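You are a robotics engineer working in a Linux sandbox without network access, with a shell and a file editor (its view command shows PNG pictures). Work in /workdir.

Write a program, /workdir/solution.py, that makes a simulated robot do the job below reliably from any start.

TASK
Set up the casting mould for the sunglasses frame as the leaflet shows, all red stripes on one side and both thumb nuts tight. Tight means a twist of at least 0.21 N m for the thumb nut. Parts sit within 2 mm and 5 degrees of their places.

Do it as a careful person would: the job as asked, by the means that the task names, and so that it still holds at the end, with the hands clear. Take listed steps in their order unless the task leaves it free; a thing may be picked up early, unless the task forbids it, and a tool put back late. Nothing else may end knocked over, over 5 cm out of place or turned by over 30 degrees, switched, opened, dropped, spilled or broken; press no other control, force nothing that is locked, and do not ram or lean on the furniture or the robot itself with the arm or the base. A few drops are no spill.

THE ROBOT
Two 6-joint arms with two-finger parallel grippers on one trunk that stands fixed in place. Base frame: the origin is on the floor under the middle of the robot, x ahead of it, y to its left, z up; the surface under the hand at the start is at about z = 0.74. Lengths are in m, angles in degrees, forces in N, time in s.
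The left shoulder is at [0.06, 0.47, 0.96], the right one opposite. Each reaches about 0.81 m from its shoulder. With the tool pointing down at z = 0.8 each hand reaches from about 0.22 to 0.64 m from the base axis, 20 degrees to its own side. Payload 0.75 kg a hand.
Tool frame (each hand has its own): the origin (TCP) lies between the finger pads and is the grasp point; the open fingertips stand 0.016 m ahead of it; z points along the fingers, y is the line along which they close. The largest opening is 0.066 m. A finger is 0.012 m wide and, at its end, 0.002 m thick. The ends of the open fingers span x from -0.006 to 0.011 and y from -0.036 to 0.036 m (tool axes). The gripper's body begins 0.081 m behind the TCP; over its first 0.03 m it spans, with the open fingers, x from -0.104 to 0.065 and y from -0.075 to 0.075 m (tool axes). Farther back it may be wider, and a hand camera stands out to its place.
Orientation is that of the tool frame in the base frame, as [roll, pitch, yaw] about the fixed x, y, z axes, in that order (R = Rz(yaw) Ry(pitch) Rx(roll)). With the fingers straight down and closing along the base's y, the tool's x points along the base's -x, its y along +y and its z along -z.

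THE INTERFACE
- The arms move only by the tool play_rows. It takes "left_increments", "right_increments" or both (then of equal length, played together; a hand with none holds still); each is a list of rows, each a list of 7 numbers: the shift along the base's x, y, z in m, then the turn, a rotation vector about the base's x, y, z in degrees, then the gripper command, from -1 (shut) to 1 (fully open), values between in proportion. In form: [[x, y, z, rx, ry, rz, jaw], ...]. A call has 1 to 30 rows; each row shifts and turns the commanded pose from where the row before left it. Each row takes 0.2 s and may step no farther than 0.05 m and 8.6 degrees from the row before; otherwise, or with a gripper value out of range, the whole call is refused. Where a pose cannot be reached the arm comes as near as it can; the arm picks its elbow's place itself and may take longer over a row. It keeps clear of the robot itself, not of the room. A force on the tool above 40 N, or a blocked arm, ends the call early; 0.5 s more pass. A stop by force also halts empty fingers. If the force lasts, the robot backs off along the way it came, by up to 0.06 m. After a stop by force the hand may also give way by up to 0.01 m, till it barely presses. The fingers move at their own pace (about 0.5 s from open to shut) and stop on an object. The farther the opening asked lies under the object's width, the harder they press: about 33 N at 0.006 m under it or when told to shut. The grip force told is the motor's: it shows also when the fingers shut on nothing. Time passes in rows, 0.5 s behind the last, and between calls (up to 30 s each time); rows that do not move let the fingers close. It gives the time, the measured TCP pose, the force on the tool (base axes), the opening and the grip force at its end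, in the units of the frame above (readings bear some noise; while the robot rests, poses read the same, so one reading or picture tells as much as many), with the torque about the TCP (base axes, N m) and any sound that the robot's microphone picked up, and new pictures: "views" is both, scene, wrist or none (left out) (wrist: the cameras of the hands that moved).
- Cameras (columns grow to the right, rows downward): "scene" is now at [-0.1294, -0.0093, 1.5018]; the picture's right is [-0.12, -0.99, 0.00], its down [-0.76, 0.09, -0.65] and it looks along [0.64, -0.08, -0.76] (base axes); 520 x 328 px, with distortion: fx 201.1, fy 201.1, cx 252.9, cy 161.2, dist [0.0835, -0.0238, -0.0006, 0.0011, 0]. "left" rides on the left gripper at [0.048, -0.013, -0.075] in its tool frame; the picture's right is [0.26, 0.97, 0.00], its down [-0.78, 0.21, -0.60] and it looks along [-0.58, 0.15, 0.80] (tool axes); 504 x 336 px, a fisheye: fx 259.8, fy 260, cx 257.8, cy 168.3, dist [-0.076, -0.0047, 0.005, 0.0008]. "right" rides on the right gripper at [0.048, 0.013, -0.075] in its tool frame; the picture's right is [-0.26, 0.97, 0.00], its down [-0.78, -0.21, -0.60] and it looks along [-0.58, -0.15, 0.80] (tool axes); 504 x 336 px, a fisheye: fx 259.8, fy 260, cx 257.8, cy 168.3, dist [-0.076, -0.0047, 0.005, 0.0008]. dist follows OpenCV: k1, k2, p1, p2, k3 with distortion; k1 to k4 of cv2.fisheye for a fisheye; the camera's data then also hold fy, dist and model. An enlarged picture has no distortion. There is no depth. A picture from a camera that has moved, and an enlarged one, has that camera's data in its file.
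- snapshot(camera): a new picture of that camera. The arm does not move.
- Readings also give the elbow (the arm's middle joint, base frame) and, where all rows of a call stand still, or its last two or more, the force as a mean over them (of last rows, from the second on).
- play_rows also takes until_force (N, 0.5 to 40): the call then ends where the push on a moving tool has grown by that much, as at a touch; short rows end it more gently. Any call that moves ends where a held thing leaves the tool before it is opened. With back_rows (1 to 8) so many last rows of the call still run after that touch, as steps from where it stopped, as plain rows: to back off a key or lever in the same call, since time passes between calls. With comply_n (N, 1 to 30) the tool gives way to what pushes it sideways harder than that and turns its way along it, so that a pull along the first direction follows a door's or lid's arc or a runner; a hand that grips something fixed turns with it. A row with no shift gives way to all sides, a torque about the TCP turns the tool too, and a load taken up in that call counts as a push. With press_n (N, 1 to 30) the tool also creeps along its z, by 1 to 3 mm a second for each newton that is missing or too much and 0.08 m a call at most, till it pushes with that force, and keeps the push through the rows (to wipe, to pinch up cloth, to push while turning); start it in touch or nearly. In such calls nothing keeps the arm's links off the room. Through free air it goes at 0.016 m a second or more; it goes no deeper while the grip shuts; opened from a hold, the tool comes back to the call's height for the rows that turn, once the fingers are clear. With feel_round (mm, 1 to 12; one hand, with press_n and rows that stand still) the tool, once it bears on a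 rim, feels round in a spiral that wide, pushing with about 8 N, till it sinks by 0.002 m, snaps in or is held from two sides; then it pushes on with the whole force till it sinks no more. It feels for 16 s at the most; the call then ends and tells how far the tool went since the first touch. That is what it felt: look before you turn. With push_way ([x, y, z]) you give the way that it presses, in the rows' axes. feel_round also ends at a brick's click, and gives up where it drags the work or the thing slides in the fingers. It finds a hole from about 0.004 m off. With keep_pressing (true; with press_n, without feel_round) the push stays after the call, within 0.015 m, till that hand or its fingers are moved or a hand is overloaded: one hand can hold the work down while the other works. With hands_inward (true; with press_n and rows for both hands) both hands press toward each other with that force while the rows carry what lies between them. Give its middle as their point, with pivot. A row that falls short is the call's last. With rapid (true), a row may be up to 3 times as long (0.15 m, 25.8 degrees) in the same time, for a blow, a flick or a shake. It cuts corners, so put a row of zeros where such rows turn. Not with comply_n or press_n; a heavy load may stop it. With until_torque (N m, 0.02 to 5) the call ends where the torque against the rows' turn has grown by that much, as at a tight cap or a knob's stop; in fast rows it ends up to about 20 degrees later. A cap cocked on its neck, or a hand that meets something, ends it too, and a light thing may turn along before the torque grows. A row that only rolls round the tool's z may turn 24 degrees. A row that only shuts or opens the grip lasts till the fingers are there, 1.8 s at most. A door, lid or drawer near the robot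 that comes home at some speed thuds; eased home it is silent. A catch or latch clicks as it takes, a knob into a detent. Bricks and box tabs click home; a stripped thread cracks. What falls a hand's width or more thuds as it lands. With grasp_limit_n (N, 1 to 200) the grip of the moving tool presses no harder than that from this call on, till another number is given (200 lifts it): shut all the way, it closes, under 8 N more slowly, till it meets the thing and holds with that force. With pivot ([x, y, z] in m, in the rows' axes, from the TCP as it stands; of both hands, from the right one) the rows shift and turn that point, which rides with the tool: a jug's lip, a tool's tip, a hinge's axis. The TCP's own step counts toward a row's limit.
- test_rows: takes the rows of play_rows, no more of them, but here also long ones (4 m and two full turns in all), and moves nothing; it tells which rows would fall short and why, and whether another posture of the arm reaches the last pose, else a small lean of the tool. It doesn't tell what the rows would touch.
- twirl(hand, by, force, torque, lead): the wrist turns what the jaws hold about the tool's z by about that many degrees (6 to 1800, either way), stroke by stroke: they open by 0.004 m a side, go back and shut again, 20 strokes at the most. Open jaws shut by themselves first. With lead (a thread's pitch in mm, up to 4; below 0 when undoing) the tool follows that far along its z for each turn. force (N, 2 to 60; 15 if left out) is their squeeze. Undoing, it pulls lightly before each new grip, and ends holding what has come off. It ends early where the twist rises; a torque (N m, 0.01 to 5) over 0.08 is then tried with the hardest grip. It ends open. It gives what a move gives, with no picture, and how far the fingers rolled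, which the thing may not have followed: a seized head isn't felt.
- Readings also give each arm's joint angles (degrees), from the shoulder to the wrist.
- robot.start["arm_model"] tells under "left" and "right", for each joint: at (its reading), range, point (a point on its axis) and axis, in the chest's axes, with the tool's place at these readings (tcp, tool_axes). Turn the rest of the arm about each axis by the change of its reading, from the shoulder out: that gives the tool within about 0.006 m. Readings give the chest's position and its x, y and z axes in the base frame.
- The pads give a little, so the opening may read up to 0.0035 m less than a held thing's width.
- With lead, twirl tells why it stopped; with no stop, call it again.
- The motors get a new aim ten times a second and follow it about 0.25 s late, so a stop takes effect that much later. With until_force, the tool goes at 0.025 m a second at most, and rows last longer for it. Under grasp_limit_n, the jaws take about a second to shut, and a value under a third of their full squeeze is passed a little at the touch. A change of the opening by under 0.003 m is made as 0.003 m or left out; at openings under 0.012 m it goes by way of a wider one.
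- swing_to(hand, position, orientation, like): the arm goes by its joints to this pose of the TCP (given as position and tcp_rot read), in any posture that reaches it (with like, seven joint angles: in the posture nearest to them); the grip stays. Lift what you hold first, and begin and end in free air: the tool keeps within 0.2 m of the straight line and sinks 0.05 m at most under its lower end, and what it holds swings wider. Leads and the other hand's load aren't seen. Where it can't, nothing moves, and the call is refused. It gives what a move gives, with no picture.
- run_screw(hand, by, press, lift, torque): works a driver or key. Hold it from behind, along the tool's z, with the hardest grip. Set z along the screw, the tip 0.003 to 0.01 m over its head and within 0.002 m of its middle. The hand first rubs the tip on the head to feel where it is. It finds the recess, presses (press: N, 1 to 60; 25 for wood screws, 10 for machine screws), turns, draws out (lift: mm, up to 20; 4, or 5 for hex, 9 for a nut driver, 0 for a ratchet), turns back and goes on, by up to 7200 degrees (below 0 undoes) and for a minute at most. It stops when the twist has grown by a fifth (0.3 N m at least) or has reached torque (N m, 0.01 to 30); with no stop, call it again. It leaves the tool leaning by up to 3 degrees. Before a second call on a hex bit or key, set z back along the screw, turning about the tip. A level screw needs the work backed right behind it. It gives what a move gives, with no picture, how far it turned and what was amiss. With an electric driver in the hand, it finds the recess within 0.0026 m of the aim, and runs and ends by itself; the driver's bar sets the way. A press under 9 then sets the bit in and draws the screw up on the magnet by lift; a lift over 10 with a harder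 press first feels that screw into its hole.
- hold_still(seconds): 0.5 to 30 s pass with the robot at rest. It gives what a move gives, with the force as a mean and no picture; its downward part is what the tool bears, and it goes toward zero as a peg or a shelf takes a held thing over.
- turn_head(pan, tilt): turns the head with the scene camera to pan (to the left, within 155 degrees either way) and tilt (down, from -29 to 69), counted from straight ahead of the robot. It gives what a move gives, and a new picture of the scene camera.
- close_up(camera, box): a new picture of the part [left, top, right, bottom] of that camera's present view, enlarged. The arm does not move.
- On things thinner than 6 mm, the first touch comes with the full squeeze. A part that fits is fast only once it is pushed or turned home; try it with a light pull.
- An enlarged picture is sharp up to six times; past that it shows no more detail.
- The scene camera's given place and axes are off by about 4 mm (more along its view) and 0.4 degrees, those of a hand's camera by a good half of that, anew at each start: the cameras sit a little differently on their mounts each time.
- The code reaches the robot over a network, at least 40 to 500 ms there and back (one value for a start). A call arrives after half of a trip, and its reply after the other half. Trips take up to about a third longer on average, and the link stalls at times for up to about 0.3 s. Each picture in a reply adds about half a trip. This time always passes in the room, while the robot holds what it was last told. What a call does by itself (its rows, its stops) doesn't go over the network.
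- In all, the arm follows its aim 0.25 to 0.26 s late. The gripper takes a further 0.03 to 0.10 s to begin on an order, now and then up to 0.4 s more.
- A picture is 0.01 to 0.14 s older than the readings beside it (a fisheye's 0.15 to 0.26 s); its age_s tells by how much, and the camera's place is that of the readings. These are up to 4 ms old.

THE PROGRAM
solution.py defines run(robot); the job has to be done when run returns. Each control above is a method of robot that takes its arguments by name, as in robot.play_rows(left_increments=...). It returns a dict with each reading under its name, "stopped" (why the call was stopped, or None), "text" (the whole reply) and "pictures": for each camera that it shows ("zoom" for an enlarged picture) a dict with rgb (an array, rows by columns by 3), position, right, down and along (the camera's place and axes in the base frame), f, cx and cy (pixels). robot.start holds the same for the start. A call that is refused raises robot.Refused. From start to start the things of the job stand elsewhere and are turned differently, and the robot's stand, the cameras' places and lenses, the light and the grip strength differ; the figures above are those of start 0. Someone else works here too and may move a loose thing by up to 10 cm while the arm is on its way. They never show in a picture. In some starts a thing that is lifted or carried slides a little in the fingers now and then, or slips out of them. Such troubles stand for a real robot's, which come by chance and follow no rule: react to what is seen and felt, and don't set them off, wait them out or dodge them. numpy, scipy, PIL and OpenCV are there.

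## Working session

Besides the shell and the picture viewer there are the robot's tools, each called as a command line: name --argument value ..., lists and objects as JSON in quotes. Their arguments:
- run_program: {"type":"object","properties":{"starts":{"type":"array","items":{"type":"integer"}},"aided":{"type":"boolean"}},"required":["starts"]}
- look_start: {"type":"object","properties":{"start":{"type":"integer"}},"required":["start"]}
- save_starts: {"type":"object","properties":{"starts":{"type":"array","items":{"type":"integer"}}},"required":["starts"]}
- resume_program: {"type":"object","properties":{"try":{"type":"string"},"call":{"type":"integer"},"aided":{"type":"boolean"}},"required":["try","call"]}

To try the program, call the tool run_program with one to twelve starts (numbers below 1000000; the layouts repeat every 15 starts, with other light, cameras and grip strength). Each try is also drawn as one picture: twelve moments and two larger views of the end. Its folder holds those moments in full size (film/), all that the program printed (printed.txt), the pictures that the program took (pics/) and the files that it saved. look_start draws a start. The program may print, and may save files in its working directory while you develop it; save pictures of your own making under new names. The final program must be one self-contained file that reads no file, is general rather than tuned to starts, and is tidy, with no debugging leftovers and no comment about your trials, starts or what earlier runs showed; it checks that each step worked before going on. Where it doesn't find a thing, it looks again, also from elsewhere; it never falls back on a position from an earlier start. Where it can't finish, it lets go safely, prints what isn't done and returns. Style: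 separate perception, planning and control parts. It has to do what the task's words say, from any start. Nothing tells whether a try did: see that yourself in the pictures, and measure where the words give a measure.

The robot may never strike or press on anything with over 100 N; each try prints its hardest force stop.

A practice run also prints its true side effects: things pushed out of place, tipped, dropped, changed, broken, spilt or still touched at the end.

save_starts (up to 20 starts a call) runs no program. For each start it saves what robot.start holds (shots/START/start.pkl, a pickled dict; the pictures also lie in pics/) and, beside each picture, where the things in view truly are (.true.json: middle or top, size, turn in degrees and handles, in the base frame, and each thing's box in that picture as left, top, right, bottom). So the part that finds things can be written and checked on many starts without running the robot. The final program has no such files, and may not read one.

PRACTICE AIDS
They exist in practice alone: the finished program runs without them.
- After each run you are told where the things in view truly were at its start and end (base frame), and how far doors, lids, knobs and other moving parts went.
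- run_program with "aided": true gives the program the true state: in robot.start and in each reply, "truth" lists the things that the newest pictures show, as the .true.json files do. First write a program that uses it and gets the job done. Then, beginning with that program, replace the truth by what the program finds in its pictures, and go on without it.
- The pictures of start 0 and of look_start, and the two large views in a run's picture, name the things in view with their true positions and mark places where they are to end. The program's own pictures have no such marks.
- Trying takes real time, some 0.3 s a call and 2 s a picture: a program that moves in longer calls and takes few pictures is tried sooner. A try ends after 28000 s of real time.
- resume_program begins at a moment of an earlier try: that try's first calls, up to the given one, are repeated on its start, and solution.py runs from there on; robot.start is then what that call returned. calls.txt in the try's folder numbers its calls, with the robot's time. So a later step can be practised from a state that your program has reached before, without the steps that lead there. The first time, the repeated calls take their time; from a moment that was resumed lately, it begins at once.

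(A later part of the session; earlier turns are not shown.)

```bash
cd /workdir; cat src/f_plan.py; cat dev/harness.py dev/ov.sh dev/nl.sh dev/ed.py
```

```text
# ======================================================================================
# Planning
# ======================================================================================

def clearance(bodies, obstacles, limit):
    """The least distance between the bodies and the obstacles or the table, up to the limit."""
    if obstacles:
        middles = np.array([apply(pose, solid.middle) for solid, pose in obstacles])
        radii = np.array([solid.radius for solid, _ in obstacles])
    for solid, pose in bodies:
        corners = apply(pose, solid.corners)
        limit = min(limit, corners[:, 2].min() - TABLE)
        near = np.linalg.norm(middles - apply(pose, solid.middle), axis=1) - radii - solid.radius < limit if obstacles else ()
        for (other, place), close in zip(obstacles, near):
            if close and limit > 0:
                there = apply(inverse(place), corners)
                apart = np.maximum(there.min(0) - other.boxes[:, 1], other.boxes[:, 0] - there.max(0)).max(1).min()
                if apart < limit:
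                    limit = other.distance(there, limit)
                    limit = solid.distance(apply(inverse(pose) @ place, other.cloud), limit)
    return limit


def arm_bodies(model, q, width):
    points, _, tool = model.chain(q + model.errors[:6])
    along = unit(points[2] - points[3])
    across = unit(np.cross(UP, along))
    return hand_bodies(tool, width, PALM) + [(FOREARM, frame(np.c_[across, np.cross(along, across), along], points[3])),
                                             (UPPER_ARM, frame(rot_z(q[0]) @ rot_y(q[1]), model.shoulder))]


class Grip:
    """The tool's pose in a part's frame, the point that pinches, and the line along which the part is so wide."""

    def __init__(self, pose, point, line, width, cost=0.0):
        self.pose, self.point, self.line, self.width, self.cost = pose, point, line, width, cost

    def squeezed(self, held, flat=True):
        """The part's pose in the tool's frame, once the fingers have centred it and, as a rule, laid it flat against them."""
        place = apply(held, apply(self.pose, self.point))
        turn = rotation(np.cross(held[:3, :3] @ self.line, [0, 1, 0]) * flat)
        return frame(turn, place * [1, 0, 1]) @ frame(None, -place) @ held

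    def opening(self, spare):
        return np.clip(self.width + 2 * spare, 12.5 * MM, OPEN)


@functools.cache
def grips_of(kind):
    """Each pinch, pitched all round the line along which the fingers close, with their middle or a corner."""
    grips = []
    pitches = np.r_[-180:-60:10, -60:61:5, 70:180:10] * DEG
    for (rank, (place, bearing, width)), pitch, roll, swapped, along in itertools.product(
            enumerate(kind.pinches), pitches, kind.rolls, (0, 1)[:1 + (len(kind.turns) == 1)], (0, -2.5, 2.5)[:3 - 2 * kind.large]):
        square = rot_z(bearing * DEG - np.pi / 2 + np.pi * swapped)
        axes = square @ rot_x(roll * DEG) @ rot_y(np.pi + pitch)
        point = PINCH + [along * MM, 0, 0]
        grips.append(Grip(frame(axes, np.array(place) * MM - axes @ point), point, square[:, 1], width * MM,
                          0.08 * rank + 0.1 * abs(along) + 0.06 * abs(roll) + 0.2 * np.sin(pitch) ** 2))
    return grips


def strain(model, poses):
    """How awkward tool poses are for an arm; without end where it can't take them."""
    q = model.joints_for(poses)
    leeway = model.leeway(q)
    cost = (np.maximum(1 - leeway / (np.array([10, 10, 25, 40, 20, 25]) * DEG), 0) ** 2).sum(-1) + (q[..., 3] / 2) ** 2
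    grazing = np.maximum(0.9 + poses[..., 2, :3] @ unit(PINCH - model.given_mount[:3, 3]), 0)
    cost += 0.6 * (1 + poses[..., 2, 2]) + 3 * poses[..., 2, 1] ** 2 + 2 * grazing ** 2
    return np.where(leeway.min(-1) > 0, cost, np.inf)


def way_in(tool):
    """The steepest way up between the fingers."""
    return unit(UP - tool[2, 1] * tool[:3, 1])


class Station:
    """Every way in which either hand can hold a part at one place, each with its cost. Room is checked on demand.

    The hand comes from `lift` above the place, and need not go lower than `slip` above it.
    """

    def __init__(self, models, kind, grips, pose, obstacles, lift=40 * MM, slip=0.0, spare=3 * MM):
        self.models, self.grips, self.poses, self.obstacles = models, grips, pose @ kind.alike, obstacles
        self.lift, self.slip, self.spare, self.checked = lift, slip, spare, set()
        holds = np.array([grip.pose for grip in grips])
        upward = np.einsum("ai,gij->gaj", self.poses[:, 2], holds)
        usable = (upward[..., 2] < -0.45) & (np.abs(upward[..., 1]) < 0.55)
        usable[usable] = (upward[usable] @ np.c_[PALM.corners, np.ones(len(PALM.corners))].T).min(1) > TABLE + 2 * MM
        grip, turn = np.nonzero(usable)
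        tools = self.poses[turn] @ holds[grip]
        self.costs = np.full((len(models), *usable.shape), np.inf, np.float32)
        for costs, model in zip(self.costs, models):
            costs[usable] = 0.7 * strain(model, tools) + 0.3 * strain(model, raised(tools, lift))

    def is_sound(self, arm, grip):
        """Whether the cheapest hold with this arm and grip is known to have room; if not, it is looked into."""
        index = arm, grip, self.costs[arm, grip].argmin()
        if index in self.checked:
            return True
        model, tool, room = self.models[arm], self.poses[index[2]] @ self.grips[grip].pose, 3 * MM
        for height in (self.slip, 0.2 * self.lift, 0.5 * self.lift, self.lift):
            if room > 0:
                q = model.joints_for(shifted(tool, height * way_in(tool)))
                room = clearance(arm_bodies(model, q, self.grips[grip].opening(self.spare)), self.obstacles, room)
        self.costs[index] += np.inf if room < 0.3 * MM else 0.8 * (1 - room / (3 * MM)) ** 2
        self.checked.add(index)
        return False

    def pose_for(self, arm, grip):
        return self.poses[self.costs[arm, grip].argmin()]


class InHand(Station):
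    """A part that one hand already holds, by the first of the grips."""

    def __init__(self, arm, grips):
        self.poses, self.costs = np.eye(4)[None], np.full((2, len(grips), 1), np.inf, np.float32)
        self.costs[arm, 0] = 0

    def is_sound(self, arm, grip):
        return True


class Move:
    """A part's way from one place to the next in one grip."""

    def __init__(self, side, grip, start, end, final, cost):
        self.side, self.grip, self.start, self.end, self.final, self.cost = side, grip, start, end, final, cost


def cheapest_path(costs):
    """The cheapest way from the first stop to the second, with its cost."""
    total, before = dijkstra(np.where(np.isfinite(costs), costs, 0), indices=0, return_predecessors=True)
    path = [1]
    while np.isfinite(total[1]) and path[0] != 0:
        path.insert(0, before[path[0]])
    return path, total[1]


def first_move(stations, grips):
    """The first move on the cheapest way from the first station to the second, by way of the others."""
    extra = np.tile([grip.cost + 0.6 for grip in grips], 2).astype(np.float32)
    holds = np.array([station.costs.min(2).ravel() for station in stations])
    legs = np.array([(holds + (hold + extra)).min(1) for hold in holds])
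    while True:
        path, cost = cheapest_path(legs)
        if not np.isfinite(cost):
            return None
        choices = [divmod((holds[a] + holds[b] + extra).argmin(), len(grips)) for a, b in zip(path, path[1:])]
        doubtful = next((stop for leg, choice in enumerate(choices) for stop in path[leg:leg + 2]
                         if not stations[stop].is_sound(*choice)), None)
        if doubtful is None:
            arm, grip = choices[0]
            return Move(SIDES[arm], grips[grip], *(stations[stop].pose_for(arm, grip) for stop in path[:2]), len(path) == 2, cost)
        holds[doubtful] = stations[doubtful].costs.min(2).ravel()
        legs[doubtful] = legs[:, doubtful] = (holds + (holds[doubtful] + extra)).min(1)


def open_spots(table, things, radius):
    """Places on the table with room to set a part down and take it anew, for both hands and for each."""
    taken = np.zeros(table.CELLS, bool)
    for thing in things:
        taken |= table.covered_by(apply(thing.pose, thing.solid.corners))
    room, rim = (ndimage.distance_transform_edt(free) * table.CELL for free in (~taken, table.top))
    room = np.minimum(room, rim + 25 * MM) * (rim > radius + 25 * MM)
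    merits = [np.minimum(room - radius, 0.055) - 0.2 * np.linalg.norm((table.places - near) * [0.5, 1], axis=-1)
              for near in ((0.3, -0.02), (0.35, -0.14), (0.35, 0.1))]
    return [table.places.reshape(-1, 2)[merit.argmax()] for merit in merits]


def plan_move(models, thing, grips, start, seat, obstacles, spots):
    """The next move on a part's way to its seat, or without a seat to an open spot."""
    kind = thing.kind

    def stop_at(spot, rest, yaw):
        station = Station(models, kind, grips, flat_frame(*spot, TABLE, yaw) @ rest, obstacles)
        station.costs += 0.15 + 0.6 * (seat is None and rest[2, 2] < 0.99)
        return station

    def stops():
        if kind.large:
            return [Station(models, kind, grips, thing.home, obstacles)]
        return [stop_at(spot, rest, yaw) for spot in spots() for rest in kind.rests
                for yaw in np.arange(0, 360, 360 if kind.round and abs(rest[2, 2]) > 0.99 else 20) * DEG]

    if seat is None:
        moves = [first_move([start, stop], grips) for stop in stops()]
        return min(filter(None, moves), key=lambda move: move.cost, default=None)
    ends = [start, Station(models, kind, grips, seat, obstacles, kind.entry + 20 * MM, kind.slip, 2.5 * MM)]
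    move = first_move(ends, grips)
    return move if move and move.cost < 3 else first_move(ends + stops(), grips)


def turning_stroke(models, nut, obstacles):
    """The arm, and the tool's poses in the nut's frame, for the longest clockwise turn of a nut on its stud."""
    step, options = 7.5 * DEG, []
    upright = -np.arctan2(PINCH[0], PINCH[2] + ArmModel.HAND)
    for model, lean in itertools.product(models, upright + np.array([0, 10, -10, 17, -17, 25, -25, 33, -33]) * DEG):
        axes = [rot_z(-step * k) @ rot_y(np.pi + lean) for k in range(96)]
        holds = np.array([frame(each, UP * 2.5 * MM - each @ PINCH) for each in axes])
        q = model.joints_for(nut @ holds)
        free = (model.leeway(q) > np.array([3, 2, 9, 60, 12, 5]) * DEG).all(1) & (np.abs(q - np.roll(q, 1, 0)).max(1) < 4 * step)
        for k in np.flatnonzero(free[:48]):
            free[k::48] = clearance(arm_bodies(model, q[k], 40 * MM), obstacles, 2 * MM) >= 2 * MM
        for run in ndimage.find_objects(ndimage.label(free)[0]):
            options.append((len(holds[run][:44]) * (1 - abs(lean) / (50 * DEG)), model.side, holds[run][:44]))
    merit, *stroke = max(options, key=lambda option: option[0], default=[0])
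    if merit < 2:
        raise Trouble("no hand can turn the thumb nut")
    return stroke


class Passage:
    """Finds free ways for an arm and for what it carries."""

    ROOM = 18 * MM

    def __init__(self, model, width, carried, obstacles):
        self.model, self.width, self.carried, self.obstacles = model, width, carried, obstacles

    def room(self, q, limit=ROOM):
        bodies = [(solid, self.model.true_pose(q) @ held) for solid, held in self.carried]
        return clearance(arm_bodies(self.model, q, self.width) + bodies, self.obstacles, limit)

    def rise(self, pose):
        """How far the tool has to rise from here to be in the open."""
        best, most = 0.0, -np.inf
        for height in np.arange(0, 0.111, 0.01):
            q = self.model.joints_for(raised(pose, height))
            room = self.room(q)
            if self.model.leeway(q)[2] > -8 * DEG and room > most + 1 * MM:
                best, most = height, room
            if most >= self.ROOM - 1 * MM:
                break
        return best

    def route(self, start, goal, wanted=ROOM):
        """Joint angles to pass through, with the wanted room where that can be had."""
        ends = [(self.model.forward(q)[:3, 3], 0.8 * self.room(q)) for q in (start, goal)]

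        def is_free(q):
            place = self.model.forward(q)[:3, 3]
            needed = min(wanted, *(room + 8 * wanted * np.linalg.norm(place - end) for end, room in ends))
            return needed <= 0 or self.room(q, needed) >= needed

        backs = np.array([(-3, 1, 2), (-7, 3, 4), (-13, 6, 7), (-20, 12, 8), (-30, 22, 8), (-40, 40, 0)]) * DEG
        stops = np.array([start, goal] + [q + [0, shoulder, elbow, 0, wrist, 0] for shoulder, elbow, wrist in backs
                                          for q in (start, goal, (start + goal) / 2)])
        stops[2:] = np.clip(stops[2:], self.model.LOW, self.model.HIGH)
        lengths = np.abs(stops[:, None] - stops) @ [0.7, 0.7, 0.4, 0.25, 0.25, 0.15]
        costs, known = lengths + 0.05, set()
        while True:
            path, cost = cheapest_path(costs)
            if not np.isfinite(cost):
                if wanted > 5 * MM:
                    return self.route(start, goal, wanted / 2)
                raise Trouble("there is no free way for the %s arm" % self.model.side)
            leg = next((leg for leg in zip(path, path[1:]) if leg not in known), None)
            if leg is None:
                return stops[path[1:]]
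            known.add(leg)
            if not all(map(is_free, np.linspace(*stops[list(leg[::-1])], int(lengths[leg] / 0.02) + 3))):
                costs[leg] = np.inf


def viewpoint(model, target, distance, obstacles, chance):
    """A random safe pose of the tool from which its camera has the target in clear view."""
    heading = np.arctan2(*(target - model.shoulder)[1::-1])
    ray = np.array([-0.36, 0.1 if model.side == "left" else -0.1, 0.93])
    for more in np.linspace(0, 0.1, 500):
        turn, lean, spin = chance.uniform([-50, -20, -100], [50, 40, 100]) * DEG
        axes = tool_axes(heading + turn, lean, spin)
        pose = frame(axes, target - axes @ (model.mount[:3, 3] + ray * (distance + more)))
        q = model.joints_for(pose)
        bodies = arm_bodies(model, q, OPEN)
        if (model.leeway(q).min() > 6 * DEG and abs(q[3]) < 100 * DEG and clearance(bodies, obstacles, 0.04) >= 0.04
                and clearance(bodies, [], 0.1) >= 0.1):
            return pose
    return None
import pickle,json,sys,numpy as np,cv2,glob
def over(P,bodies,others=()):
    im=P.data['rgb'].copy();_,uv,_=P.edge_points(bodies,others)
    for u,v in uv: im[int(round(v)),int(round(u))]=(255,0,255)
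    return im
def saver(G,r):
    names={id(v):k for k,v in G.items() if isinstance(v,G['Kind']) or isinstance(v,G['Solid']) or isinstance(v,type) and v.__module__==G['Job'].__module__}
    names.update({id(v.solid):k+'.solid' for k,v in G.items() if isinstance(v,G['Kind'])})
    class P(pickle.Pickler):
        def persistent_id(s,o): return 'robot' if o is r else names.get(id(o))
    return P
def loader(G,r,path):
    class U(pickle.Unpickler):
        def persistent_load(s,k): return r if k=='robot' else G[k[:-6]].solid if k.endswith('.solid') else G[k]
    return U(open(path,'rb')).load()
def start(r,G):
    globals().update({k:G[k] for k in('MM','DEG','apply','inverse','to_twist','frame','rot_z','rotation_vector','Job','Hand','Thing','Move','Match')})
    P=saver(G,r)
    def save(J):
        pic=J.table.picture;pic.__dict__.pop('grain',None)
        P(open('state_%04d.pk'%r.n,'wb')).dump(J);r.note('STATE',r.n)
    Job.save=save
    def report(s,what,thing=None,*a):
        out=[]
        for x in a:
            if isinstance(x,Match): out.append('sup %.2f n %d'%(x.support,x.count))
            elif isinstance(x,Move):
                q=[s.models[x.side].joints_for(p@x.grip.pose)/DEG for p in(x.start,x.end)];lean=[np.arccos(np.clip(-(p@x.grip.pose)[2,2],-1,1))/DEG for p in(x.start,x.end)]
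                out.append('%s cost %.2f w%.0f final %s lean %.0f>%.0f q %s end %s'%(x.side,x.cost,x.grip.width/MM,x.final,*lean,q[1].round(0),(x.end[:3,3]/MM).round(0)))
            elif isinstance(x,np.ndarray) and x.shape==(6,): out.append('%s %s'%(x[:3]/MM,x[3:]/DEG))
            else: out.append(str(x))
        r.note(' ',what,thing.kind.name if getattr(thing,'kind',None) else '',*out)
        if what in('step','stroke'): save(s)
        if what in('seat','nut') and r.truth: truth(r,s,thing.kind)
    G['Workplace'].report=report
    fit=G['fit']
    def fit_(pictures,bodies,anchor,spread,others=(),**k):
        m=fit(pictures,bodies,anchor,spread,others,**k);who=sys._getframe(1).f_code.co_name
        if who not in('sight','lay_flat','survey'):
            t=to_twist(inverse(anchor)@m.motion@anchor);r.note('     fit',who,'mm',t[:3]/MM,'deg',t[3:]/DEG,'sup %.2f n %d'%(m.support,m.count))
            ims=[over(P,[(s,m.motion@p) for s,p in bodies],others) for P in pictures[:3]];r.show(who,np.hstack([np.pad(i,((0,504-len(i)),(0,0),(0,0))) for i in ims]))
        return m
    G['fit']=fit_;nu=Hand.nudge
    def nudge(s,goal,point,*a,**k):
        q0=s.q;o=nu(s,goal,point,*a,**k);e=s.error(goal,point)
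        r.note('       nudge z%.1f'%(apply(goal,point)[2]/MM-740),'err',rot_z(-s.q[0])@e[:3]/MM,e[3:]/DEG,'dq',(s.q-q0)[:3]/DEG,'F',s.force.round(0),'w%.1f'%(s.width/MM))
        r.mark(goal=goal,point=point,q=s.q,aim=s.model.backward(s.command));return o
    Hand.nudge=nudge
    if r.start.get('time',0)>0.5:
        path=open('/workdir/exp/from.txt').read().strip();r.n=int(path[-7:-3]);J=loader(G,r,path);r.note('RESUMED',path);return J
    return Job(r)
def truth(r,J,kind=None):
    B=[t for t in r.truth or() if 'bolster' in t['name']]
    r.note('TRUTH',*['%s %s'%(t['name'][:7],np.round(np.array(t['centre'])*1e3).astype(int)) for t in r.truth or() if kind is None or kind.name.split()[-1] in t['name'] and abs(t['centre'][1]+.07)<.15 or 'bolster' in t['name']])
#!/bin/bash
# ov.sh RUN : overview of troubles
for d in /workdir/runs/$(printf %03d $1)_start*; do echo "== $(basename $d) $(grep -E '\] +step ' $d/notes.txt | tail -1 | cut -c1-60) $(tail -1 $d/notes.txt|cut -c1-40)"; grep -E "${2:-TROUBLE|FAIL|STOPPED|SOUND|aside|DONE}" $d/notes.txt | sed -E 's/^\[([0-9]+)\|[0-9|]+\] */\1 /; s/ +/ /g' | cut -c1-${W:-150}; done
#!/bin/bash
# nl.sh run start from to [pattern to drop]
awk -v a=$3 -v b=$4 'match($0,/^\[[0-9]+/){n=substr($0,2,RLENGTH-1)+0} n>=a&&n<=b' /workdir/runs/$(printf %03d $1)_start$2/notes.txt | grep -Ev "${5:-nudge|STATE| hold | take [a-z ]+ sup|  seat |  mould }" | sed -E 's/^\[([0-9]+)\|[0-9|]+\] */\1 /; s/ +/ /g; s/\[ /[/g; s/ \]/]/g' | cut -c1-${W:-170}
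def sub(f,a,b):
    f='/workdir/src/'+f;s=open(f).read(); assert s.count(a)==1,(f,a,s.count(a)); open(f,'w').write(s.replace(a,b))
def cut(f,a,b,new=''):
    f='/workdir/src/'+f;s=open(f).read(); assert s.count(a)==1,(f,a,s.count(a)); i=s.index(a); j=s.index(b,i) if b else len(s); open(f,'w').write(s[:i]+new+s[j:])
def calls(run,start):
    import pickle
    f=open('/workdir/runs/%03d_start%d/log.pk'%(run,start),'rb');L=[]
    try:
        while 1:L.append(pickle.load(f))
    except EOFError:return L
```

```bash
cd /workdir; cat src/c_parts.py
```

```text
class Kind:
    """A sort of part: its shape, the turns that leave it alike, and where the fingertips may pinch it.

    A pinch is a point in the part, the bearing of the line along which the fingers close, and the width there.
    `entry` is how far the part travels from the mouth of its place to its seat, and `slip` how much of that
    it may go by itself. `lies` holds the other ways in which it rests: tipped by an angle towards a bearing.
    """

    def __init__(self, name, colour, solid, pinches, entry, slip, folds=1, flips=False, lies=(), rolls=(0,), cap=99):
        self.name, self.colour, self.solid, self.pinches, self.rolls = name, colour, solid.finish(), pinches, rolls
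        self.entry, self.slip, self.round, self.large = entry * MM, slip * MM, folds > 2, solid.radius > 0.05
        rests = [rot_y(tilt * DEG) @ rot_z(-bearing * DEG) for tilt, bearing in ((0, 0), *lies)]
        self.rests = np.array([frame(axes, -(axes @ solid.middle) * [1, 1, 0] - UP * (solid.corners @ axes[2]).min()) for axes in rests])
        self.height, self.cap = solid.corners[:, 2].max(), cap * MM
        self.turns = np.array([frame(rot_z(2 * np.pi * k / folds)) for k in range(folds)])
        self.alike = np.r_[self.turns, frame(rot_y(np.pi), UP * self.height) @ self.turns] if flips else self.turns

    def probes(self):
        """Points within the part, and points a little outside it."""
        low, high = self.solid.corners.min(0) - 4 * MM, self.solid.corners.max(0) + 4 * MM
        points = np.random.default_rng(0).uniform(low, high, (6000, 3))
        depth = np.min([(points @ planes[:, :3].T + planes[:, 3]).max(1) for planes in self.solid.planes], axis=0)
        shows = points[:, 2] > self.height - self.cap
        return points[shows & (depth < 0)][:60], points[shows & (depth > 1.5 * MM) & (depth < 4 * MM)][:60]


class Thing:
    """A body in the room.

    A part knows where it was first picked up, its step of the leaflet once it is in the mould, whether that is done,
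    how often it was found sitting badly and, for a nut, whether it has met its seat.
    """

    home, step, done, faults, snug = None, None, False, 0, False

    def __init__(self, solid, pose, kind=None, colours=()):
        self.solid, self.pose, self.kind = solid, pose, kind
        self.colours = [kind.colour] + ["pale"] * (kind.colour == "grey") if kind else colours

    @property
    def body(self):
        return self.solid, self.pose

    @property
    def middle(self):
        return apply(self.pose, self.solid.middle)


ROUND = 24
STUD, STUD_TOP = 97, 70
BOARD, BLOCKS = 12 * MM, 19 * MM
THREAD, TIGHT = 7.5 * MM, 0.21
LENS = np.array([(24, 17), (23.4, 18.4), (22.1, 19), (-23.5, 19), (-24.8, 18.4), (-25.4, 17), (-25.3, 9.8), (-24, 1.3),
                 (-18.8, -12.9), (-16.1, -15.5), (-9.8, -18.3), (-6.1, -19), (6, -19), (9.4, -18.5), (16.4, -15.8),
                 (18.9, -13.2), (20.2, -10.4), (23.6, 1.9), (24, 5.1)])
NOSE = rounded([(4.5, 10), (-4.5, 10), (-9, -10), (9, -10)], 2)


def mirrored(outline, side):
    return (outline * [side, 1])[::side]


def pin_shape(radius, height, chamfer):
    return Solid(0.7).prism(circle(radius), 0, height, chamfer, chamfer)


def lens_kind(colour, side):
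    solid = Solid(1).prism(mirrored(LENS, side), 0, 22, 1.2, 1.2).hole(circle(4.5), 22, 1.2, True)
    pinches = [((0, 0, 14), 90, 38), ((0, 0, 16.5), 90, 38), ((-0.7 * side, 10, 14), 0, 49.4)]
    return Kind(colour + " lens core", colour, solid, pinches, 16, 1.5, lies=[(90, 90), (180, 0)])


def plate_shape(height, chamfer, level, gap, rim):
    """What the cavity plate and the cover share: the stripe, the holes for studs and pins, the places of the cores."""
    solid = Solid(1.2).prism(box(224, 60, 5), 0, height, top=chamfer)
    for side in (-1, 1):
        solid.hole(circle(4.65, STUD * side), height, chamfer).hole(circle(3.35, 82 * side, -20 * side), height, chamfer)
        solid.hole(mirrored(grown(LENS, gap) + [35, 0], side), level, rim)
        solid.hole(box(6 + 2 * gap, 10 + 2 * gap, 0, 68 * side, 11), level, rim)
    solid.hole(grown(NOSE, gap) + [0, -9], level, rim)
    return solid.mark(np.insert(box(60, 5.2, 0, 30, height / 2), 1, -30, axis=1))


def cavity_shape():
    solid = plate_shape(14, 0.4, 9, 0.35, 0)
    return solid.hole(circle(4.45, -35), 4).hole(circle(4.45, 35), 4)


def cover_shape():
    solid = plate_shape(12, 0.6, 12, 0.75, 0.6).hole(circle(4.35, 0, 18), 12, 0.6)
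    return solid.hole(circle(3.45, -68, -17), 12, 0.6).hole(circle(3.45, 68, -17), 12, 0.6)


def bar_shape():
    solid = Solid(1.2).prism(box(220, 18, 3), 0, 8, top=0.6)
    return solid.hole(circle(4.65, -STUD), 8, 0.6).hole(circle(4.65, STUD), 8, 0.6)


def bolster_shape():
    solid = Solid(1.2).prism(box(248, 90, 6), 0, 14, top=0.5)
    for side in (-1, 1):
        solid.turned([(3.95, 14), (3.95, STUD_TOP - 1.8), (3, STUD_TOP)], STUD * side, stands=True)
        solid.hole(circle(4.15, 35 * side), 14, 0.5)
    return solid.mark(np.c_[box(60, 6, 0, 30, -38), np.full(4, 14)]).finish()


def board_shape():
    return Solid(3).prism(box(250, 250), 0, 12).finish()


def peg_shape():
    """What stands up from the board of the small parts."""
    solid = Solid(0.8).turned([(3.3, 12), (3.3, 22)], 22, -28, True).turned([(3.3, 12), (3.3, 22)], 22, -89.5, True)
    return solid.prism(box(17, 17, 0, 22, 36), 12, 18.5).prism(box(17, 17, 0, 22, 92), 12, 18.5).finish()


def on_axis(width, *heights):
    return [((0, 0, z), 0, width) for z in heights]


ON_SIDE, ON_HEAD = (90, 0), (180, 0)
CORE_PIN = Kind("core pin", "pale", pin_shape(4, 28, 1.2), on_axis(8, 19, 22), 8, 1, ROUND, True, [ON_SIDE], cap=3)
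GUIDE_PIN = Kind("guide pin", "black", pin_shape(3, 22, 1), on_axis(6, 15, 17.5), 10, 1, ROUND, True, [ON_SIDE])
BLUE_CORE, YELLOW_CORE = lens_kind("blue", -1), lens_kind("yellow", 1)
INSERT = Kind("hinge insert", "yellow", Solid(0.7).prism(box(6, 10), 0, 22, 1, 1),
              [((0, 0, z), bearing, width) for z in (15, 17.5) for bearing, width in ((0, 6), (90, 10))],
              5, 1.5, 2, True, [ON_SIDE, (90, 90)])
NOSE_CORE = Kind("nose core", "orange", Solid(0.8).prism(NOSE, 0, 22, 1.2, 1.2),
                 [pinch for z in (15, 17.5) for pinch in (((0, 0, z), 90, 20), ((0, -3, z), 0, 15))],
                 10, 1.5, 1, True, [(90, -90), (90, 12.7)])
CAVITY = Kind("cavity plate", "grey", cavity_shape(), [((0, 0, z), 90, 60) for z in (4.5, 6, 8)], 56, 2)
COVER = Kind("cover plate", "teal", cover_shape(), [((0, 0, z), 90, 60) for z in (4, 5.5, 7)], 42, 2)
BAR = Kind("clamp bar", "black", bar_shape(), [((0, 0, z), 90, 18) for z in (3, 4.5)], 30, 8, rolls=(0, -10, 10, -19, 19, -26, 26))
WASHER = Kind("washer", "pale", Solid(0.7).prism(circle(10), 0, 5, 0.3, 0.3).hole(circle(4.35), 5, 1, True), on_axis(20, 1.3, 2.3),
              22, 4, ROUND, True)
NUT = Kind("thumb nut", "yellow", Solid(0.8).prism(circle(8.5), 0, 5).prism(circle(13.85), 5, 15).hole(circle(4.35), 15, 0, True),
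           on_axis(28, 8, 10), 8, 0, ROUND, lies=[ON_SIDE, ON_HEAD])
FUNNEL = Kind("funnel", "red", Solid(1).prism(circle(4), 0, 7, bottom=0.8).prism(circle(6.9), 7, 18)
              .turned([(6.9, 18), (16.9, 33.6), (16.9, 45)]).hole(circle(13.9), 45), on_axis(34, 37, 39.5),
              7, 0, ROUND, lies=[(70, 0), ON_HEAD])
RISER = Kind("riser", "pale", Solid(0.8).prism(circle(3.1), 0, 7, bottom=0.6).prism(circle(6), 7, 45).hole(circle(2.95), 45),
             on_axis(12, 27, 35, 40), 7, 0, ROUND, lies=[ON_SIDE, ON_HEAD])
STUD_FOOT = Kind("stud", "pale", pin_shape(4, 20, 1), on_axis(8, 7, 10), 0, 0, ROUND)

# The leaflet: each part's kind and its place on the bolster, with x to the right and y to the back.
LEAFLET = [(CORE_PIN, 35, 0, 6), (CORE_PIN, -35, 0, 6), (CAVITY, 0, 0, 14), (BLUE_CORE, -35, 0, 18), (YELLOW_CORE, 35, 0, 18),
           (INSERT, -68, 11, 18), (INSERT, 68, 11, 18), (NOSE_CORE, 0, -9, 18), (GUIDE_PIN, -82, 20, 18), (GUIDE_PIN, 82, -20, 18),
           (COVER, 0, 0, 28), (BAR, 0, 0, 40), (WASHER, -STUD, 0, 48), (WASHER, STUD, 0, 48), (NUT, -STUD, 0, 53), (NUT, STUD, 0, 53),
           (FUNNEL, 0, 18, 33), (RISER, -68, -17, 33), (RISER, 68, -17, 33)]


def finger_ring(back, front, inner, outer, z):
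    return box(front - back, outer - inner, 0, (front + back) / 2, (inner + outer) / 2), z


FINGERTIP = Solid(0.8).loft([finger_ring(-20.2, 19.3, 5.4, 24.6, -36), finger_ring(-0.9, 9.2, 0, 1.4, 16)]).finish()
FINGER = (Solid(3).loft([finger_ring(-20.2, 19.3, 5.4, 24.6, -36), finger_ring(-0.9, 9.2, 0, 1.4, 16)])
          .loft([finger_ring(-22, 22, 7, 28, -78), finger_ring(-30, 30, 6.8, 29, -54), finger_ring(-25, 28, 6, 28, -42),
                 finger_ring(-20.2, 19.3, 5.4, 24.6, -36)]).finish())
RAIL = Solid(5).prism(box(50, 154, 0, -5), -102, -78).finish()
PALM = (Solid(5).prism(box(58, 162, 0, -5), -106, -74).prism(box(70, 62, 0, -6), -220, -106)
        .plate([(20, -84), (45, -74), (57, -70), (68, -81), (60, -96), (20, -96)], -25, 25)
        .plate([(-104, -93), (-120, -117), (-75, -142), (-40, -140), (-40, -117)], -28, 28).finish())
FOREARM = Solid(10).prism(box(90, 90), -20, 330).finish()
UPPER_ARM = Solid(10).prism(box(90, 100), 100, 340).finish()
PINCH = np.array([4, 0, 15.5]) * MM


def hand_bodies(tool, width, palm=RAIL, finger=FINGER):
    """The fingers and the body behind them."""
    fingers = [(finger, tool @ frame(np.diag([1, side, 1]), (0, side * width / 2, 0))) for side in (1, -1)]
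    return fingers + [(palm, tool)] * bool(palm)


# Colours as redness, blueness and brightness counted from the table's, each with how far it may stray.
COLOURS = {"table": ((0, 0, -0.2), (0.03, 0.04, 0.35)), "wood": ((0.28, -0.21, 0.1), (0.07, 0.1, 0.5)),
           "grey": ((0.13, 0.1, 0.2), (0.045, 0.07, 0.4)), "teal": ((-0.65, -0.05, -0.2), (0.25, 0.15, 0.6)),
           "black": ((0.1, 0.05, -1.7), (0.25, 0.25, 0.45)), "red": ((1.25, -0.3, -0.6), (0.25, 0.25, 1)),
           "blue": ((-0.3, 0.57, -0.3), (0.2, 0.15, 1)), "orange": ((0.7, -0.72, -0.2), (0.1, 0.25, 0.7)),
           "yellow": ((0.32, -1.25, -0.4), (0.13, 0.36, 1)), "pale": ((0.17, 0.02, 0.1), (0.05, 0.065, 0.7))}


def likeness(tints, colour):
    """From 0 to 1. Where the picture is burnt out, a colour looks less red than it is."""
    middle, spread = np.float32(COLOURS[colour])
    off, burnt = tints[..., :3] - middle, tints[..., 3]
    off[..., 0] += np.clip(-off[..., 0], 0, 0.15 * burnt)
    off[..., 1] -= np.clip(off[..., 1], 0, 0.3 * burnt * max(-middle[1], 0))
    return (1 - burnt * (colour == "table")) / (1 + (off ** 2 @ spread ** -2) ** 2 / 9)
```

```bash
cd /workdir; cat src/a_base.py | sed -n 95,223p; grep -n "def \|^class " src/d_vision.py src/e_survey.py src/b_solid.py
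```

```text
    return shifted(pose, UP * height)


def from_twist(twist):
    """The pose, or stack of poses, for a shift and a rotation vector."""
    pose = np.tile(np.eye(4), twist.shape[:-1] + (1, 1))
    pose[..., :3, :3] = Rotation.from_rotvec(twist[..., 3:]).as_matrix() if twist.ndim > 1 else rotation(twist[3:])
    pose[..., :3, 3] = twist[..., :3]
    return pose


def to_twist(pose):
    return np.r_[pose[:3, 3], rotation_vector(pose[:3, :3])]


def yaw_of(pose):
    return np.arctan2(pose[1, 0], pose[0, 0])


def wrapped(angle):
    return (angle + np.pi) % (2 * np.pi) - np.pi


def tool_axes(heading, lean, spin):
    """Fingers down, leaning their tips towards the heading, rolled about their own axis."""
    return rot_z(heading) @ rot_y(-lean) @ np.diag([-1.0, 1, -1]) @ rot_z(spin)


def between(start, goal, step):
    """Poses on the straight way from one to the other, the first left out."""
    shift, turn = goal[:3, 3] - start[:3, 3], rotation_vector(goal[:3, :3] @ start[:3, :3].T)
    count = int(max(np.linalg.norm(shift), 0.1 * np.linalg.norm(turn)) / step) + 1
    return [frame(rotation(turn * share) @ start[:3, :3], start[:3, 3] + shift * share)
            for share in np.linspace(0, 1, count + 1)[1:]]


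def camera_frame(picture):
    u, _, v = np.linalg.svd(np.stack([picture["right"], picture["down"], picture["along"]], 1))
    return frame(u @ v, picture["position"])


class ArmModel:
    """Kinematics of one arm, with the errors of its joint readings and of its camera mount."""

    UPPER, FORE, HAND = np.array([0.06, 0, 0.3]), 0.3, 0.2
    HAND_TO_TOOL = np.array([[0, 0, 1.0], [0, 1, 0], [-1, 0, 0]])
    LOW = np.array([-165, -95, 31, -165, 12, -166]) * DEG
    HIGH = np.array([165, 67, 168, 165, 119, 166]) * DEG

    def __init__(self, side, start):
        self.side = side
        self.shoulder = np.array([0.06, 0.47 if side == "left" else -0.47, 0.96])
        tool = frame(np.array(start["arm_model"][side]["tool_axes"]).T, start[side + "_position"])
        tool[:3, :3] = rotation(rotation_vector(tool[:3, :3]))
        self.given_mount = inverse(tool) @ camera_frame(start["pictures"][side])
        self.seen_mount = self.given_mount
        self.errors = np.zeros(12)

    @property
    def mount(self):
        return self.seen_mount @ from_twist(self.errors[6:])

    def chain(self, q):
        """A point on each joint's axis, the axes, and the tool's pose."""
        upper = rot_z(q[0]) @ rot_y(q[1])
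        elbow = self.shoulder + upper @ self.UPPER
        fore = upper @ rot_y(q[2] - np.pi / 2) @ rot_x(q[3])
        wrist = elbow + self.FORE * fore[:, 0]
        hand = fore @ rot_y(q[4]) @ rot_x(q[5])
        points = np.array([self.shoulder, self.shoulder, elbow, wrist, wrist, wrist])
        axes = np.array([UP, upper[:, 1], upper[:, 1], fore[:, 0], fore[:, 1], hand[:, 0]])
        return points, axes, frame(hand @ self.HAND_TO_TOOL, wrist + self.HAND * hand[:, 0])

    def forward(self, q):
        return self.chain(q)[2]

    def backward(self, pose):
        """Joint angles for a pose or a stack of them; beyond its reach the arm is taken as stretched out."""
        x, y, z = np.moveaxis(pose[..., :3, 3] - self.HAND * pose[..., :3, 2] - self.shoulder, -1, 0)
        upper, bend = np.linalg.norm(self.UPPER), np.arctan2(self.UPPER[0], self.UPPER[2])
        span = np.clip(np.sqrt(x * x + y * y + z * z), 0.01, upper + self.FORE - 1e-9)
        at_shoulder = np.arccos((upper ** 2 + span ** 2 - self.FORE ** 2) / (2 * upper * span))
        at_elbow = np.arccos((upper ** 2 + self.FORE ** 2 - span ** 2) / (2 * upper * self.FORE))
        q0 = np.arctan2(y, x)
        q1 = np.pi / 2 - np.arctan2(z, np.hypot(x, y)) - at_shoulder - bend
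        q2 = np.pi - at_elbow + bend
        c, s, level, drop = np.cos(q0), np.sin(q0), np.sin(q1 + q2), -np.cos(q1 + q2)
        fore = np.array([[c * level, s * level, -drop], [-s, c, 0 * c], [c * drop, s * drop, level]])
        m = np.moveaxis(fore, (0, 1), (-2, -1)) @ pose[..., :3, :3] @ self.HAND_TO_TOOL.T
        return np.stack([q0, q1, q2, np.arctan2(m[..., 1, 0], -m[..., 2, 0]), np.arccos(np.clip(m[..., 0, 0], -1, 1)),
                         np.arctan2(m[..., 0, 1], m[..., 0, 2])], -1)

    def load(self, q):
        """The torque of the arm's own weight on each joint."""
        points, axes, tool = self.chain(q)
        shoulder, elbow, wrist = points[1:4]
        weights = ((7.7, shoulder + 0.68 * (elbow - shoulder)), (7.2, elbow + 0.63 * (wrist - elbow)),
                   (8.0, wrist + 0.105 * tool[:3, 2]))
        borne = np.array([[1, 1, 0, 0, 0, 0], [1, 1, 1, 0, 0, 0], [1, 1, 1, 1, 1, 1]])
        return sum(on * weight * (np.cross(UP, place - points) * axes).sum(1)
                   for on, (weight, place) in zip(borne, weights))

    def true_pose(self, q):
        return self.forward(q + self.errors[:6])

    def joints_for(self, pose):
        """The readings at which the tool truly has this pose."""
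        return self.backward(pose) - self.errors[:6]

    def posture(self, goal, point, q, held):
        """Readings near q that bring a point of the tool to its goal with some joints held; the tool leans for it."""
        free = ~np.isin(np.arange(6), held)
        weights = np.r_[1 / MM, 1 / MM, free[SHOULDER] / MM, np.array([0.1, 0.1, 0.3]) / DEG]
        for _ in range(4):
            points, axes, tool = self.chain(q + self.errors[:6])
            jacobian = np.r_[np.cross(axes, apply(tool, point) - points).T, axes.T] * free
            miss = np.r_[apply(goal, point) - apply(tool, point), rotation_vector(goal[:3, :3] @ tool[:3, :3].T)]
            q = q + np.linalg.lstsq(jacobian * weights[:, None], miss * weights, rcond=1e-6)[0]
        return q

    def leeway(self, q):
        """How far inside their limits the joints are."""
        return np.minimum(q - self.LOW, self.HIGH - q)

    def reaches(self, pose):
        return self.leeway(self.joints_for(pose)).min(-1) > 0

    def joints_at(self, picture):
        return self.backward(camera_frame(picture) @ inverse(self.given_mount))
src/d_vision.py:7:class Picture:
src/d_vision.py:10:    def __init__(self, data, pose, blockers=()):
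src/d_vision.py:18:    def eye(self):
src/d_vision.py:22:    def tints(self):
src/d_vision.py:27:    def free_of(self, bodies):
src/d_vision.py:42:    def grain(self):
src/d_vision.py:48:    def pixels(self, points):
src/d_vision.py:64:    def inside(self, pixels, border=3):
src/d_vision.py:67:    def blocked(self, points, others=()):
src/d_vision.py:76:    def sample(self, image, pixels):
src/d_vision.py:82:    def edge_points(self, bodies, others=(), apart=0.0):
src/d_vision.py:100:    def steps_across(self, pixels, normals, reach):
src/d_vision.py:113:class Match:
src/d_vision.py:116:    def __init__(self, motion, information, support, count):
src/d_vision.py:120:def align(pictures, bodies, anchor, spread, reaches, others=(), local=np.eye(4)):
src/d_vision.py:153:def distinct(twists, merit, apart, count):
src/d_vision.py:162:def scan(picture, bodies, anchor, spread, others):
src/d_vision.py:183:def fit(pictures, bodies, anchor, spread, others=()):
src/d_vision.py:192:class Sighting:
src/d_vision.py:195:    def __init__(self, camera, joints, target, picture, anchor, match):
src/d_vision.py:204:class Calibration:
src/d_vision.py:210:    def __init__(self, models):
src/d_vision.py:215:    def camera_pose(self, camera, joints):
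src/d_vision.py:221:    def misfit(self, sighting):
src/d_vision.py:225:    def find_mount(self, picture, width):
src/d_vision.py:232:    def sight(self, picture, targets, others, doubt):
src/d_vision.py:244:    def solve(self):
src/d_vision.py:251:        def adopt(x):
src/d_vision.py:273:class Cameras:
src/d_vision.py:276:    def __init__(self, robot, hands, calibration):
src/d_vision.py:280:    def picture(self, camera, data, width=None):
src/d_vision.py:292:    def wide(self, camera):
src/d_vision.py:296:    def close(self, camera, points, border=6):
src/e_survey.py:3:class TableMap:
src/e_survey.py:8:    def __init__(self, picture):
src/e_survey.py:20:    def covered_by(self, points):
src/e_survey.py:25:    def tints_at(self, height, white):
src/e_survey.py:29:    def rectangles(self, colour, height, size, count=1):
src/e_survey.py:47:    def uprights(self, bolster, things):
src/e_survey.py:63:def lay_flat(pictures, thing, others, white):
src/e_survey.py:77:class Volume:
src/e_survey.py:82:    def __init__(self, pictures, whites, low, high, colour, known):
src/e_survey.py:101:    def cells(self, points):
src/e_survey.py:104:    def merit(self, kind, poses):
src/e_survey.py:109:    def peaks(self, kind, count):
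src/e_survey.py:121:    def settled(self, kind, poses, lifts):
src/e_survey.py:126:    def guesses(self, kind, place, chance):
src/e_survey.py:147:def apart(kind, pose, others):
src/e_survey.py:154:def levelled(kind, pose):
src/e_survey.py:161:def pick_out(kind, count, volume, pictures, known, chance):
src/e_survey.py:164:    def judged(pose, spread):
src/e_survey.py:197:def table_tint(pictures, table):
src/b_solid.py:3:def circle(radius, x=0, y=0, corners=32):
src/b_solid.py:9:def rounded(outline, radius):
src/b_solid.py:19:def box(length, width, radius=0, x=0, y=0):
src/b_solid.py:24:def grown(outline, by):
src/b_solid.py:31:class Solid:
src/b_solid.py:34:    def __init__(self, spacing):
src/b_solid.py:38:    def add_edges(self, a, b, face_a, face_b, ring):
src/b_solid.py:46:    def loft(self, rings, hollow=False, stands=False):
src/b_solid.py:61:    def prism(self, outline, low, high, top=0, bottom=0):
src/b_solid.py:66:    def turned(self, profile, x=0, y=0, stands=False):
src/b_solid.py:69:    def hole(self, outline, z, chamfer=0, through=False):
src/b_solid.py:77:    def plate(self, outline, low, high):
src/b_solid.py:82:    def mark(self, points):
src/b_solid.py:89:    def finish(self):
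src/b_solid.py:101:    def seen_edges(self, eye):
src/b_solid.py:108:    def hides(self, points, eye, margin=-0.25 * MM):
src/b_solid.py:123:    def distance(self, points, limit):
```

```bash
cd /workdir; for s in 0 3 4 7 11; do echo "== $s"; grep -E "  plan |fit check_hold" runs/025_start$s/notes.txt | awk '/ plan /{name=$3" "$4" "$5" "$6; n=0; next} {n++; if(n==1) printf "%s %s\n", name, $0}' | sed -E 's/\[[0-9|]+\] *//; s/ +/ /g; s/fit check_hold//; s/\[ /[/g' | cut -c1-110; done
```

```text
== 0
== 3
== 4
== 7
== 11
```

```bash
cd /workdir; sed -n 113,308p src/d_vision.py; grep -E "check_hold" runs/025_start4/notes.txt | head -5;  grep -E " plan " runs/025_start4/notes.txt | head -3
```

```text
class Match:
    """How a body lies on the edges in pictures: the motion that brought it there and how well it fits."""

    def __init__(self, motion, information, support, count):
        self.motion, self.information, self.support, self.count = motion, information, support, count


def align(pictures, bodies, anchor, spread, reaches, others=(), local=np.eye(4)):
    """The rigid motion of the bodies, from a first guess on, that lays their edges on those in the pictures.

    `spread` is how far they may be off, along and about the axes of `anchor`.
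    `reaches` are the distances in pixels within which edges are sought, round by round.
    """
    prior = np.diag(1 / np.square(spread))
    for reach in reaches:
        now = anchor @ local
        moved = [(solid, now @ inverse(anchor) @ pose) for solid, pose in bodies]
        rows = []
        for picture in pictures:
            points, pixels, normals = picture.edge_points(moved, others, apart=max(3, reach / 2))
            if len(points):
                probes = picture.pixels(points[:, None] + 1e-5 * now[:3, :3].T) - pixels[:, None]
                slide = (probes * normals[:, None]).sum(-1) / 1e-5
                turn = np.cross(apply(inverse(now), points), slide)
                rows.append((np.c_[slide, turn], *picture.steps_across(pixels, normals, reach)))
        if not rows:
            return Match(np.eye(4), np.zeros((6, 6)), 0.0, 0)
        jacobian, offsets, strengths = map(np.concatenate, zip(*rows))
        step = np.zeros(6)
        for sigma in np.geomspace(reach / 1.5, max(reach / 6, 0.7), 7):
            weights = strengths * np.exp(-0.5 * ((offsets - (jacobian @ step)[:, None]) / sigma) ** 2)
            total = weights.sum(1)
            targets, trust = (weights * offsets).sum(1) / (total + 1e-9), total / (total + 2)
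            weighted = jacobian.T * trust / (4 * sigma ** 2)
            information = weighted @ jacobian
            step = np.linalg.solve(information + prior, weighted @ targets - prior @ to_twist(local))
        local = local @ from_twist(step)
    return Match(anchor @ local @ inverse(anchor), information, trust.mean(), len(trust))


def distinct(twists, merit, apart, count):
    """The best few twists that lie apart from each other."""
    chosen = []
    while len(chosen) < count and np.isfinite(merit).any():
        chosen.append(twists[merit.argmax()])
        merit = np.where((np.abs(twists - chosen[-1]) < apart).all(1), -np.inf, merit)
    return np.array(chosen)


def scan(picture, bodies, anchor, spread, others):
    """A few rough guesses at the bodies' motion, from a random search over the whole spread."""
    points, pixels, normals = picture.edge_points(bodies, others, apart=5)
    if len(points) < 8:
        return []
    some = np.linspace(0, len(points) - 1, min(len(points), 160)).astype(int)
    points, doubled = apply(inverse(anchor), points[some]), normals[some] @ [1, 1j]
    doubled = np.c_[(doubled ** 2).real, (doubled ** 2).imag]
    levers = np.abs(picture.pixels(apply(anchor @ from_twist(np.diag(spread)), points)) - pixels[some]).mean((1, 2))
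    chance = np.random.default_rng(0)
    twists, blur = chance.normal(size=(1500, 6)) * spread, max(levers.max() / 3, 1.5)
    while True:
        grain = picture.sample(cv2.GaussianBlur(picture.grain, (0, 0), blur), picture.pixels(apply(anchor @ from_twist(twists), points)))
        merit = (grain * doubled).sum(2).mean(1)
        step = spread * np.minimum(blur / (levers + 1e-9), 0.6)
        best = distinct(twists, merit * np.exp(-0.01 * ((twists / spread) ** 2).sum(1)), spread * 2 * blur / (levers + 1e-9), 6)
        if blur < 2.2:
            return list(from_twist(best[:4]))
        twists, blur = np.r_[best, np.repeat(best, 120, 0) + chance.normal(size=(120 * len(best), 6)) * step], blur / 2


def fit(pictures, bodies, anchor, spread, others=()):
    """The best match of the bodies within the spread; the first picture guides the search."""
    guesses = [np.eye(4)] + scan(pictures[0], bodies, anchor, spread, others)
    matches = [align(pictures, bodies, anchor, spread, (9, 5, 3), others, guess) for guess in guesses]
    most = max(match.count for match in matches) + 1
    return max(matches, key=lambda match: match.support * (match.count / most) ** 0.3
               - 0.002 * np.sum((to_twist(inverse(anchor) @ match.motion @ anchor) / spread) ** 2))


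class Sighting:
    """Where a fixed body was seen to lie in a camera's frame, and how sure that is."""

    def __init__(self, camera, joints, target, picture, anchor, match):
        self.camera, self.joints, self.target = camera, joints, target
        self.anchor = inverse(target.pose) @ anchor
        self.seen = inverse(picture.pose) @ match.motion @ anchor
        loose = np.diag([1 / 0.05 ** 2] * 3 + [1 / 0.3 ** 2] * 3)
        scatter = np.diag([(0.2 * MM) ** 2] * 3 + [(0.08 * DEG) ** 2] * 3)
        self.whiten = np.linalg.inv(np.linalg.cholesky(np.linalg.inv(match.information + loose) + scatter))


class Calibration:
    """Finds the errors of the joint readings and camera mounts, and the places of the fixed bodies."""

    ARM_SPREAD = np.r_[np.array([1.2, 1.2, 1.2, 3, 3, 3]) * DEG, [0.6 * MM] * 3, [0.25 * DEG] * 3]
    HEAD_SPREAD = np.r_[[6 * MM] * 3, [0.5 * DEG] * 3]

    def __init__(self, models):
        self.models = models
        self.head_errors = np.zeros(6)
        self.sightings = []

    def camera_pose(self, camera, joints):
        """The true pose of a hand's camera at these joint readings, or of the head's at this given pose."""
        if camera == "scene":
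            return joints @ from_twist(self.head_errors)
        return self.models[camera].true_pose(joints) @ self.models[camera].mount

    def misfit(self, sighting):
        expected = inverse(self.camera_pose(sighting.camera, sighting.joints)) @ sighting.target.pose
        return sighting.whiten @ to_twist(inverse(sighting.seen) @ expected @ sighting.anchor)

    def find_mount(self, picture, width):
        """Sets a hand's camera on its mount by where it sees the fingertips."""
        model = self.models[picture.camera]
        match = align([Picture(picture.data, model.given_mount)], hand_bodies(np.eye(4), width, None, FINGERTIP),
                      frame(None, PINCH), np.r_[[4 * MM] * 3, [0.05 * DEG] * 3], (16, 10, 6, 3))
        return (inverse(match.motion) @ model.given_mount)[:3, 3]

    def sight(self, picture, targets, others, doubt):
        """Notes where the picture shows the fixed bodies; its camera may be off by the doubt."""
        picture.pose = self.camera_pose(picture.camera, picture.joints)
        bodies = [thing.body for thing in targets + others]
        picture.pose = inverse(fit([picture], bodies, picture.pose, np.repeat([0.15 * doubt, doubt], 3)).motion) @ picture.pose
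        for target in targets:
            anchor = raised(target.pose, 13 * MM)
            match = align([picture], [target.body], anchor, np.repeat([5 * MM, DEG], 3), (4, 2),
                          [thing.body for thing in targets + others if thing is not target])
            if match.count > 40 and match.support > 0.5:
                self.sightings.append(Sighting(picture.camera, picture.joints, target, picture, anchor, match))

    def solve(self):
        targets = list(dict.fromkeys(sighting.target for sighting in self.sightings))
        spread = np.r_[self.ARM_SPREAD, self.ARM_SPREAD, self.HEAD_SPREAD]
        state = np.r_[self.models["right"].errors, self.models["left"].errors, self.head_errors,
                      [v for target in targets for v in (*target.pose[:2, 3], yaw_of(target.pose))]]
        columns = {"right": range(12), "left": range(12, 24), "scene": range(24, 30)}

        def adopt(x):
            self.models["right"].errors, self.models["left"].errors = x[:12], x[12:24]
            self.head_errors = x[24:30]
            for target, (px, py, yaw) in zip(targets, x[30:].reshape(-1, 3)):
                target.pose = flat_frame(px, py, target.pose[2, 3], yaw)

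        jacobians = np.zeros((len(self.sightings), 6, len(state)))
        for turn in range(6):
            adopt(state)
            misfits = np.array([self.misfit(sighting) for sighting in self.sightings])
            for column in range(len(state)) if turn in (0, 3) else ():
                adopt(state + 1e-6 * (np.arange(len(state)) == column))
                for k, sighting in enumerate(self.sightings):
                    if column in columns[sighting.camera] or (column - 30) // 3 == targets.index(sighting.target):
                        jacobians[k, :, column] = (self.misfit(sighting) - misfits[k]) / 1e-6
            trust = 1 / np.sqrt(1 + (misfits ** 2).sum(1) / 12) ** (0.5 if turn < 2 else 1)
            rows = np.vstack([np.concatenate(jacobians * trust[:, None, None]), np.eye(30, len(state)) / spread[:, None]])
            wanted = -np.r_[(misfits * trust[:, None]).ravel(), state[:30] / spread]
            state = state + np.linalg.lstsq(rows, wanted, rcond=None)[0]
        adopt(state)


class Cameras:
    """Takes pictures and gives them their true camera poses."""

    def __init__(self, robot, hands, calibration):
        self.robot, self.hands, self.calibration = robot, hands, calibration
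        self.latest = dict(robot.start["pictures"])

    def picture(self, camera, data, width=None):
        if camera == "scene":
            joints = camera_frame(data)
            blockers = [body for hand in self.hands.values() for body in hand_bodies(hand.pose, hand.width)]
        else:
            hand = self.hands[camera]
            joints = hand.model.joints_at(data)
            blockers = hand_bodies(hand.model.true_pose(joints), width or hand.width)
        picture = Picture(data, self.calibration.camera_pose(camera, joints), blockers)
        picture.camera, picture.joints = camera, joints
        return picture

    def wide(self, camera):
        self.latest[camera] = self.robot.snapshot(camera=camera)["pictures"][camera]
        return self.picture(camera, self.latest[camera])

    def close(self, camera, points, border=6):
        """An enlarged picture that holds these points."""
        if camera == "scene":
            pose = self.calibration.camera_pose(camera, camera_frame(self.latest[camera]))
        else:
            pose = self.calibration.camera_pose(camera, self.hands[camera].q)
        lens = Picture(self.latest[camera], pose)
        pixels = lens.pixels(np.atleast_2d(points)).clip(0, lens.size)
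        shape = lens.size / lens.size[0] if camera == "scene" else np.ones(2)
        half = np.minimum(max(((np.ptp(pixels, axis=0) / 2 + border) / shape).max(), 36) * shape, lens.size / 2)
        middle = np.clip((pixels.min(0) + pixels.max(0)) / 2, half, lens.size - half)
        corners = [int(round(v)) for v in (*(middle - half), *(middle + half))]
        return self.picture(camera, self.robot.close_up(camera=camera, box=corners)["pictures"]["zoom"])
[125|283|314|64]   plan cavity plate left cost 0.81 w60 final True lean 15>15 q [ -53.   59.   50.   -9.   61. -138.] end [401. -46. 754.]
[170|374|413|68]   plan cover plate left cost 0.76 w60 final True lean 20>20 q [ -52.   55.   57.  -14.   55. -133.] end [402. -46. 768.]
[197|432|457|70]   plan cover plate left cost 0.79 w60 final True lean 23>20 q [ -52.   55.   57.  -14.   55. -133.] end [402. -46. 768.]
```

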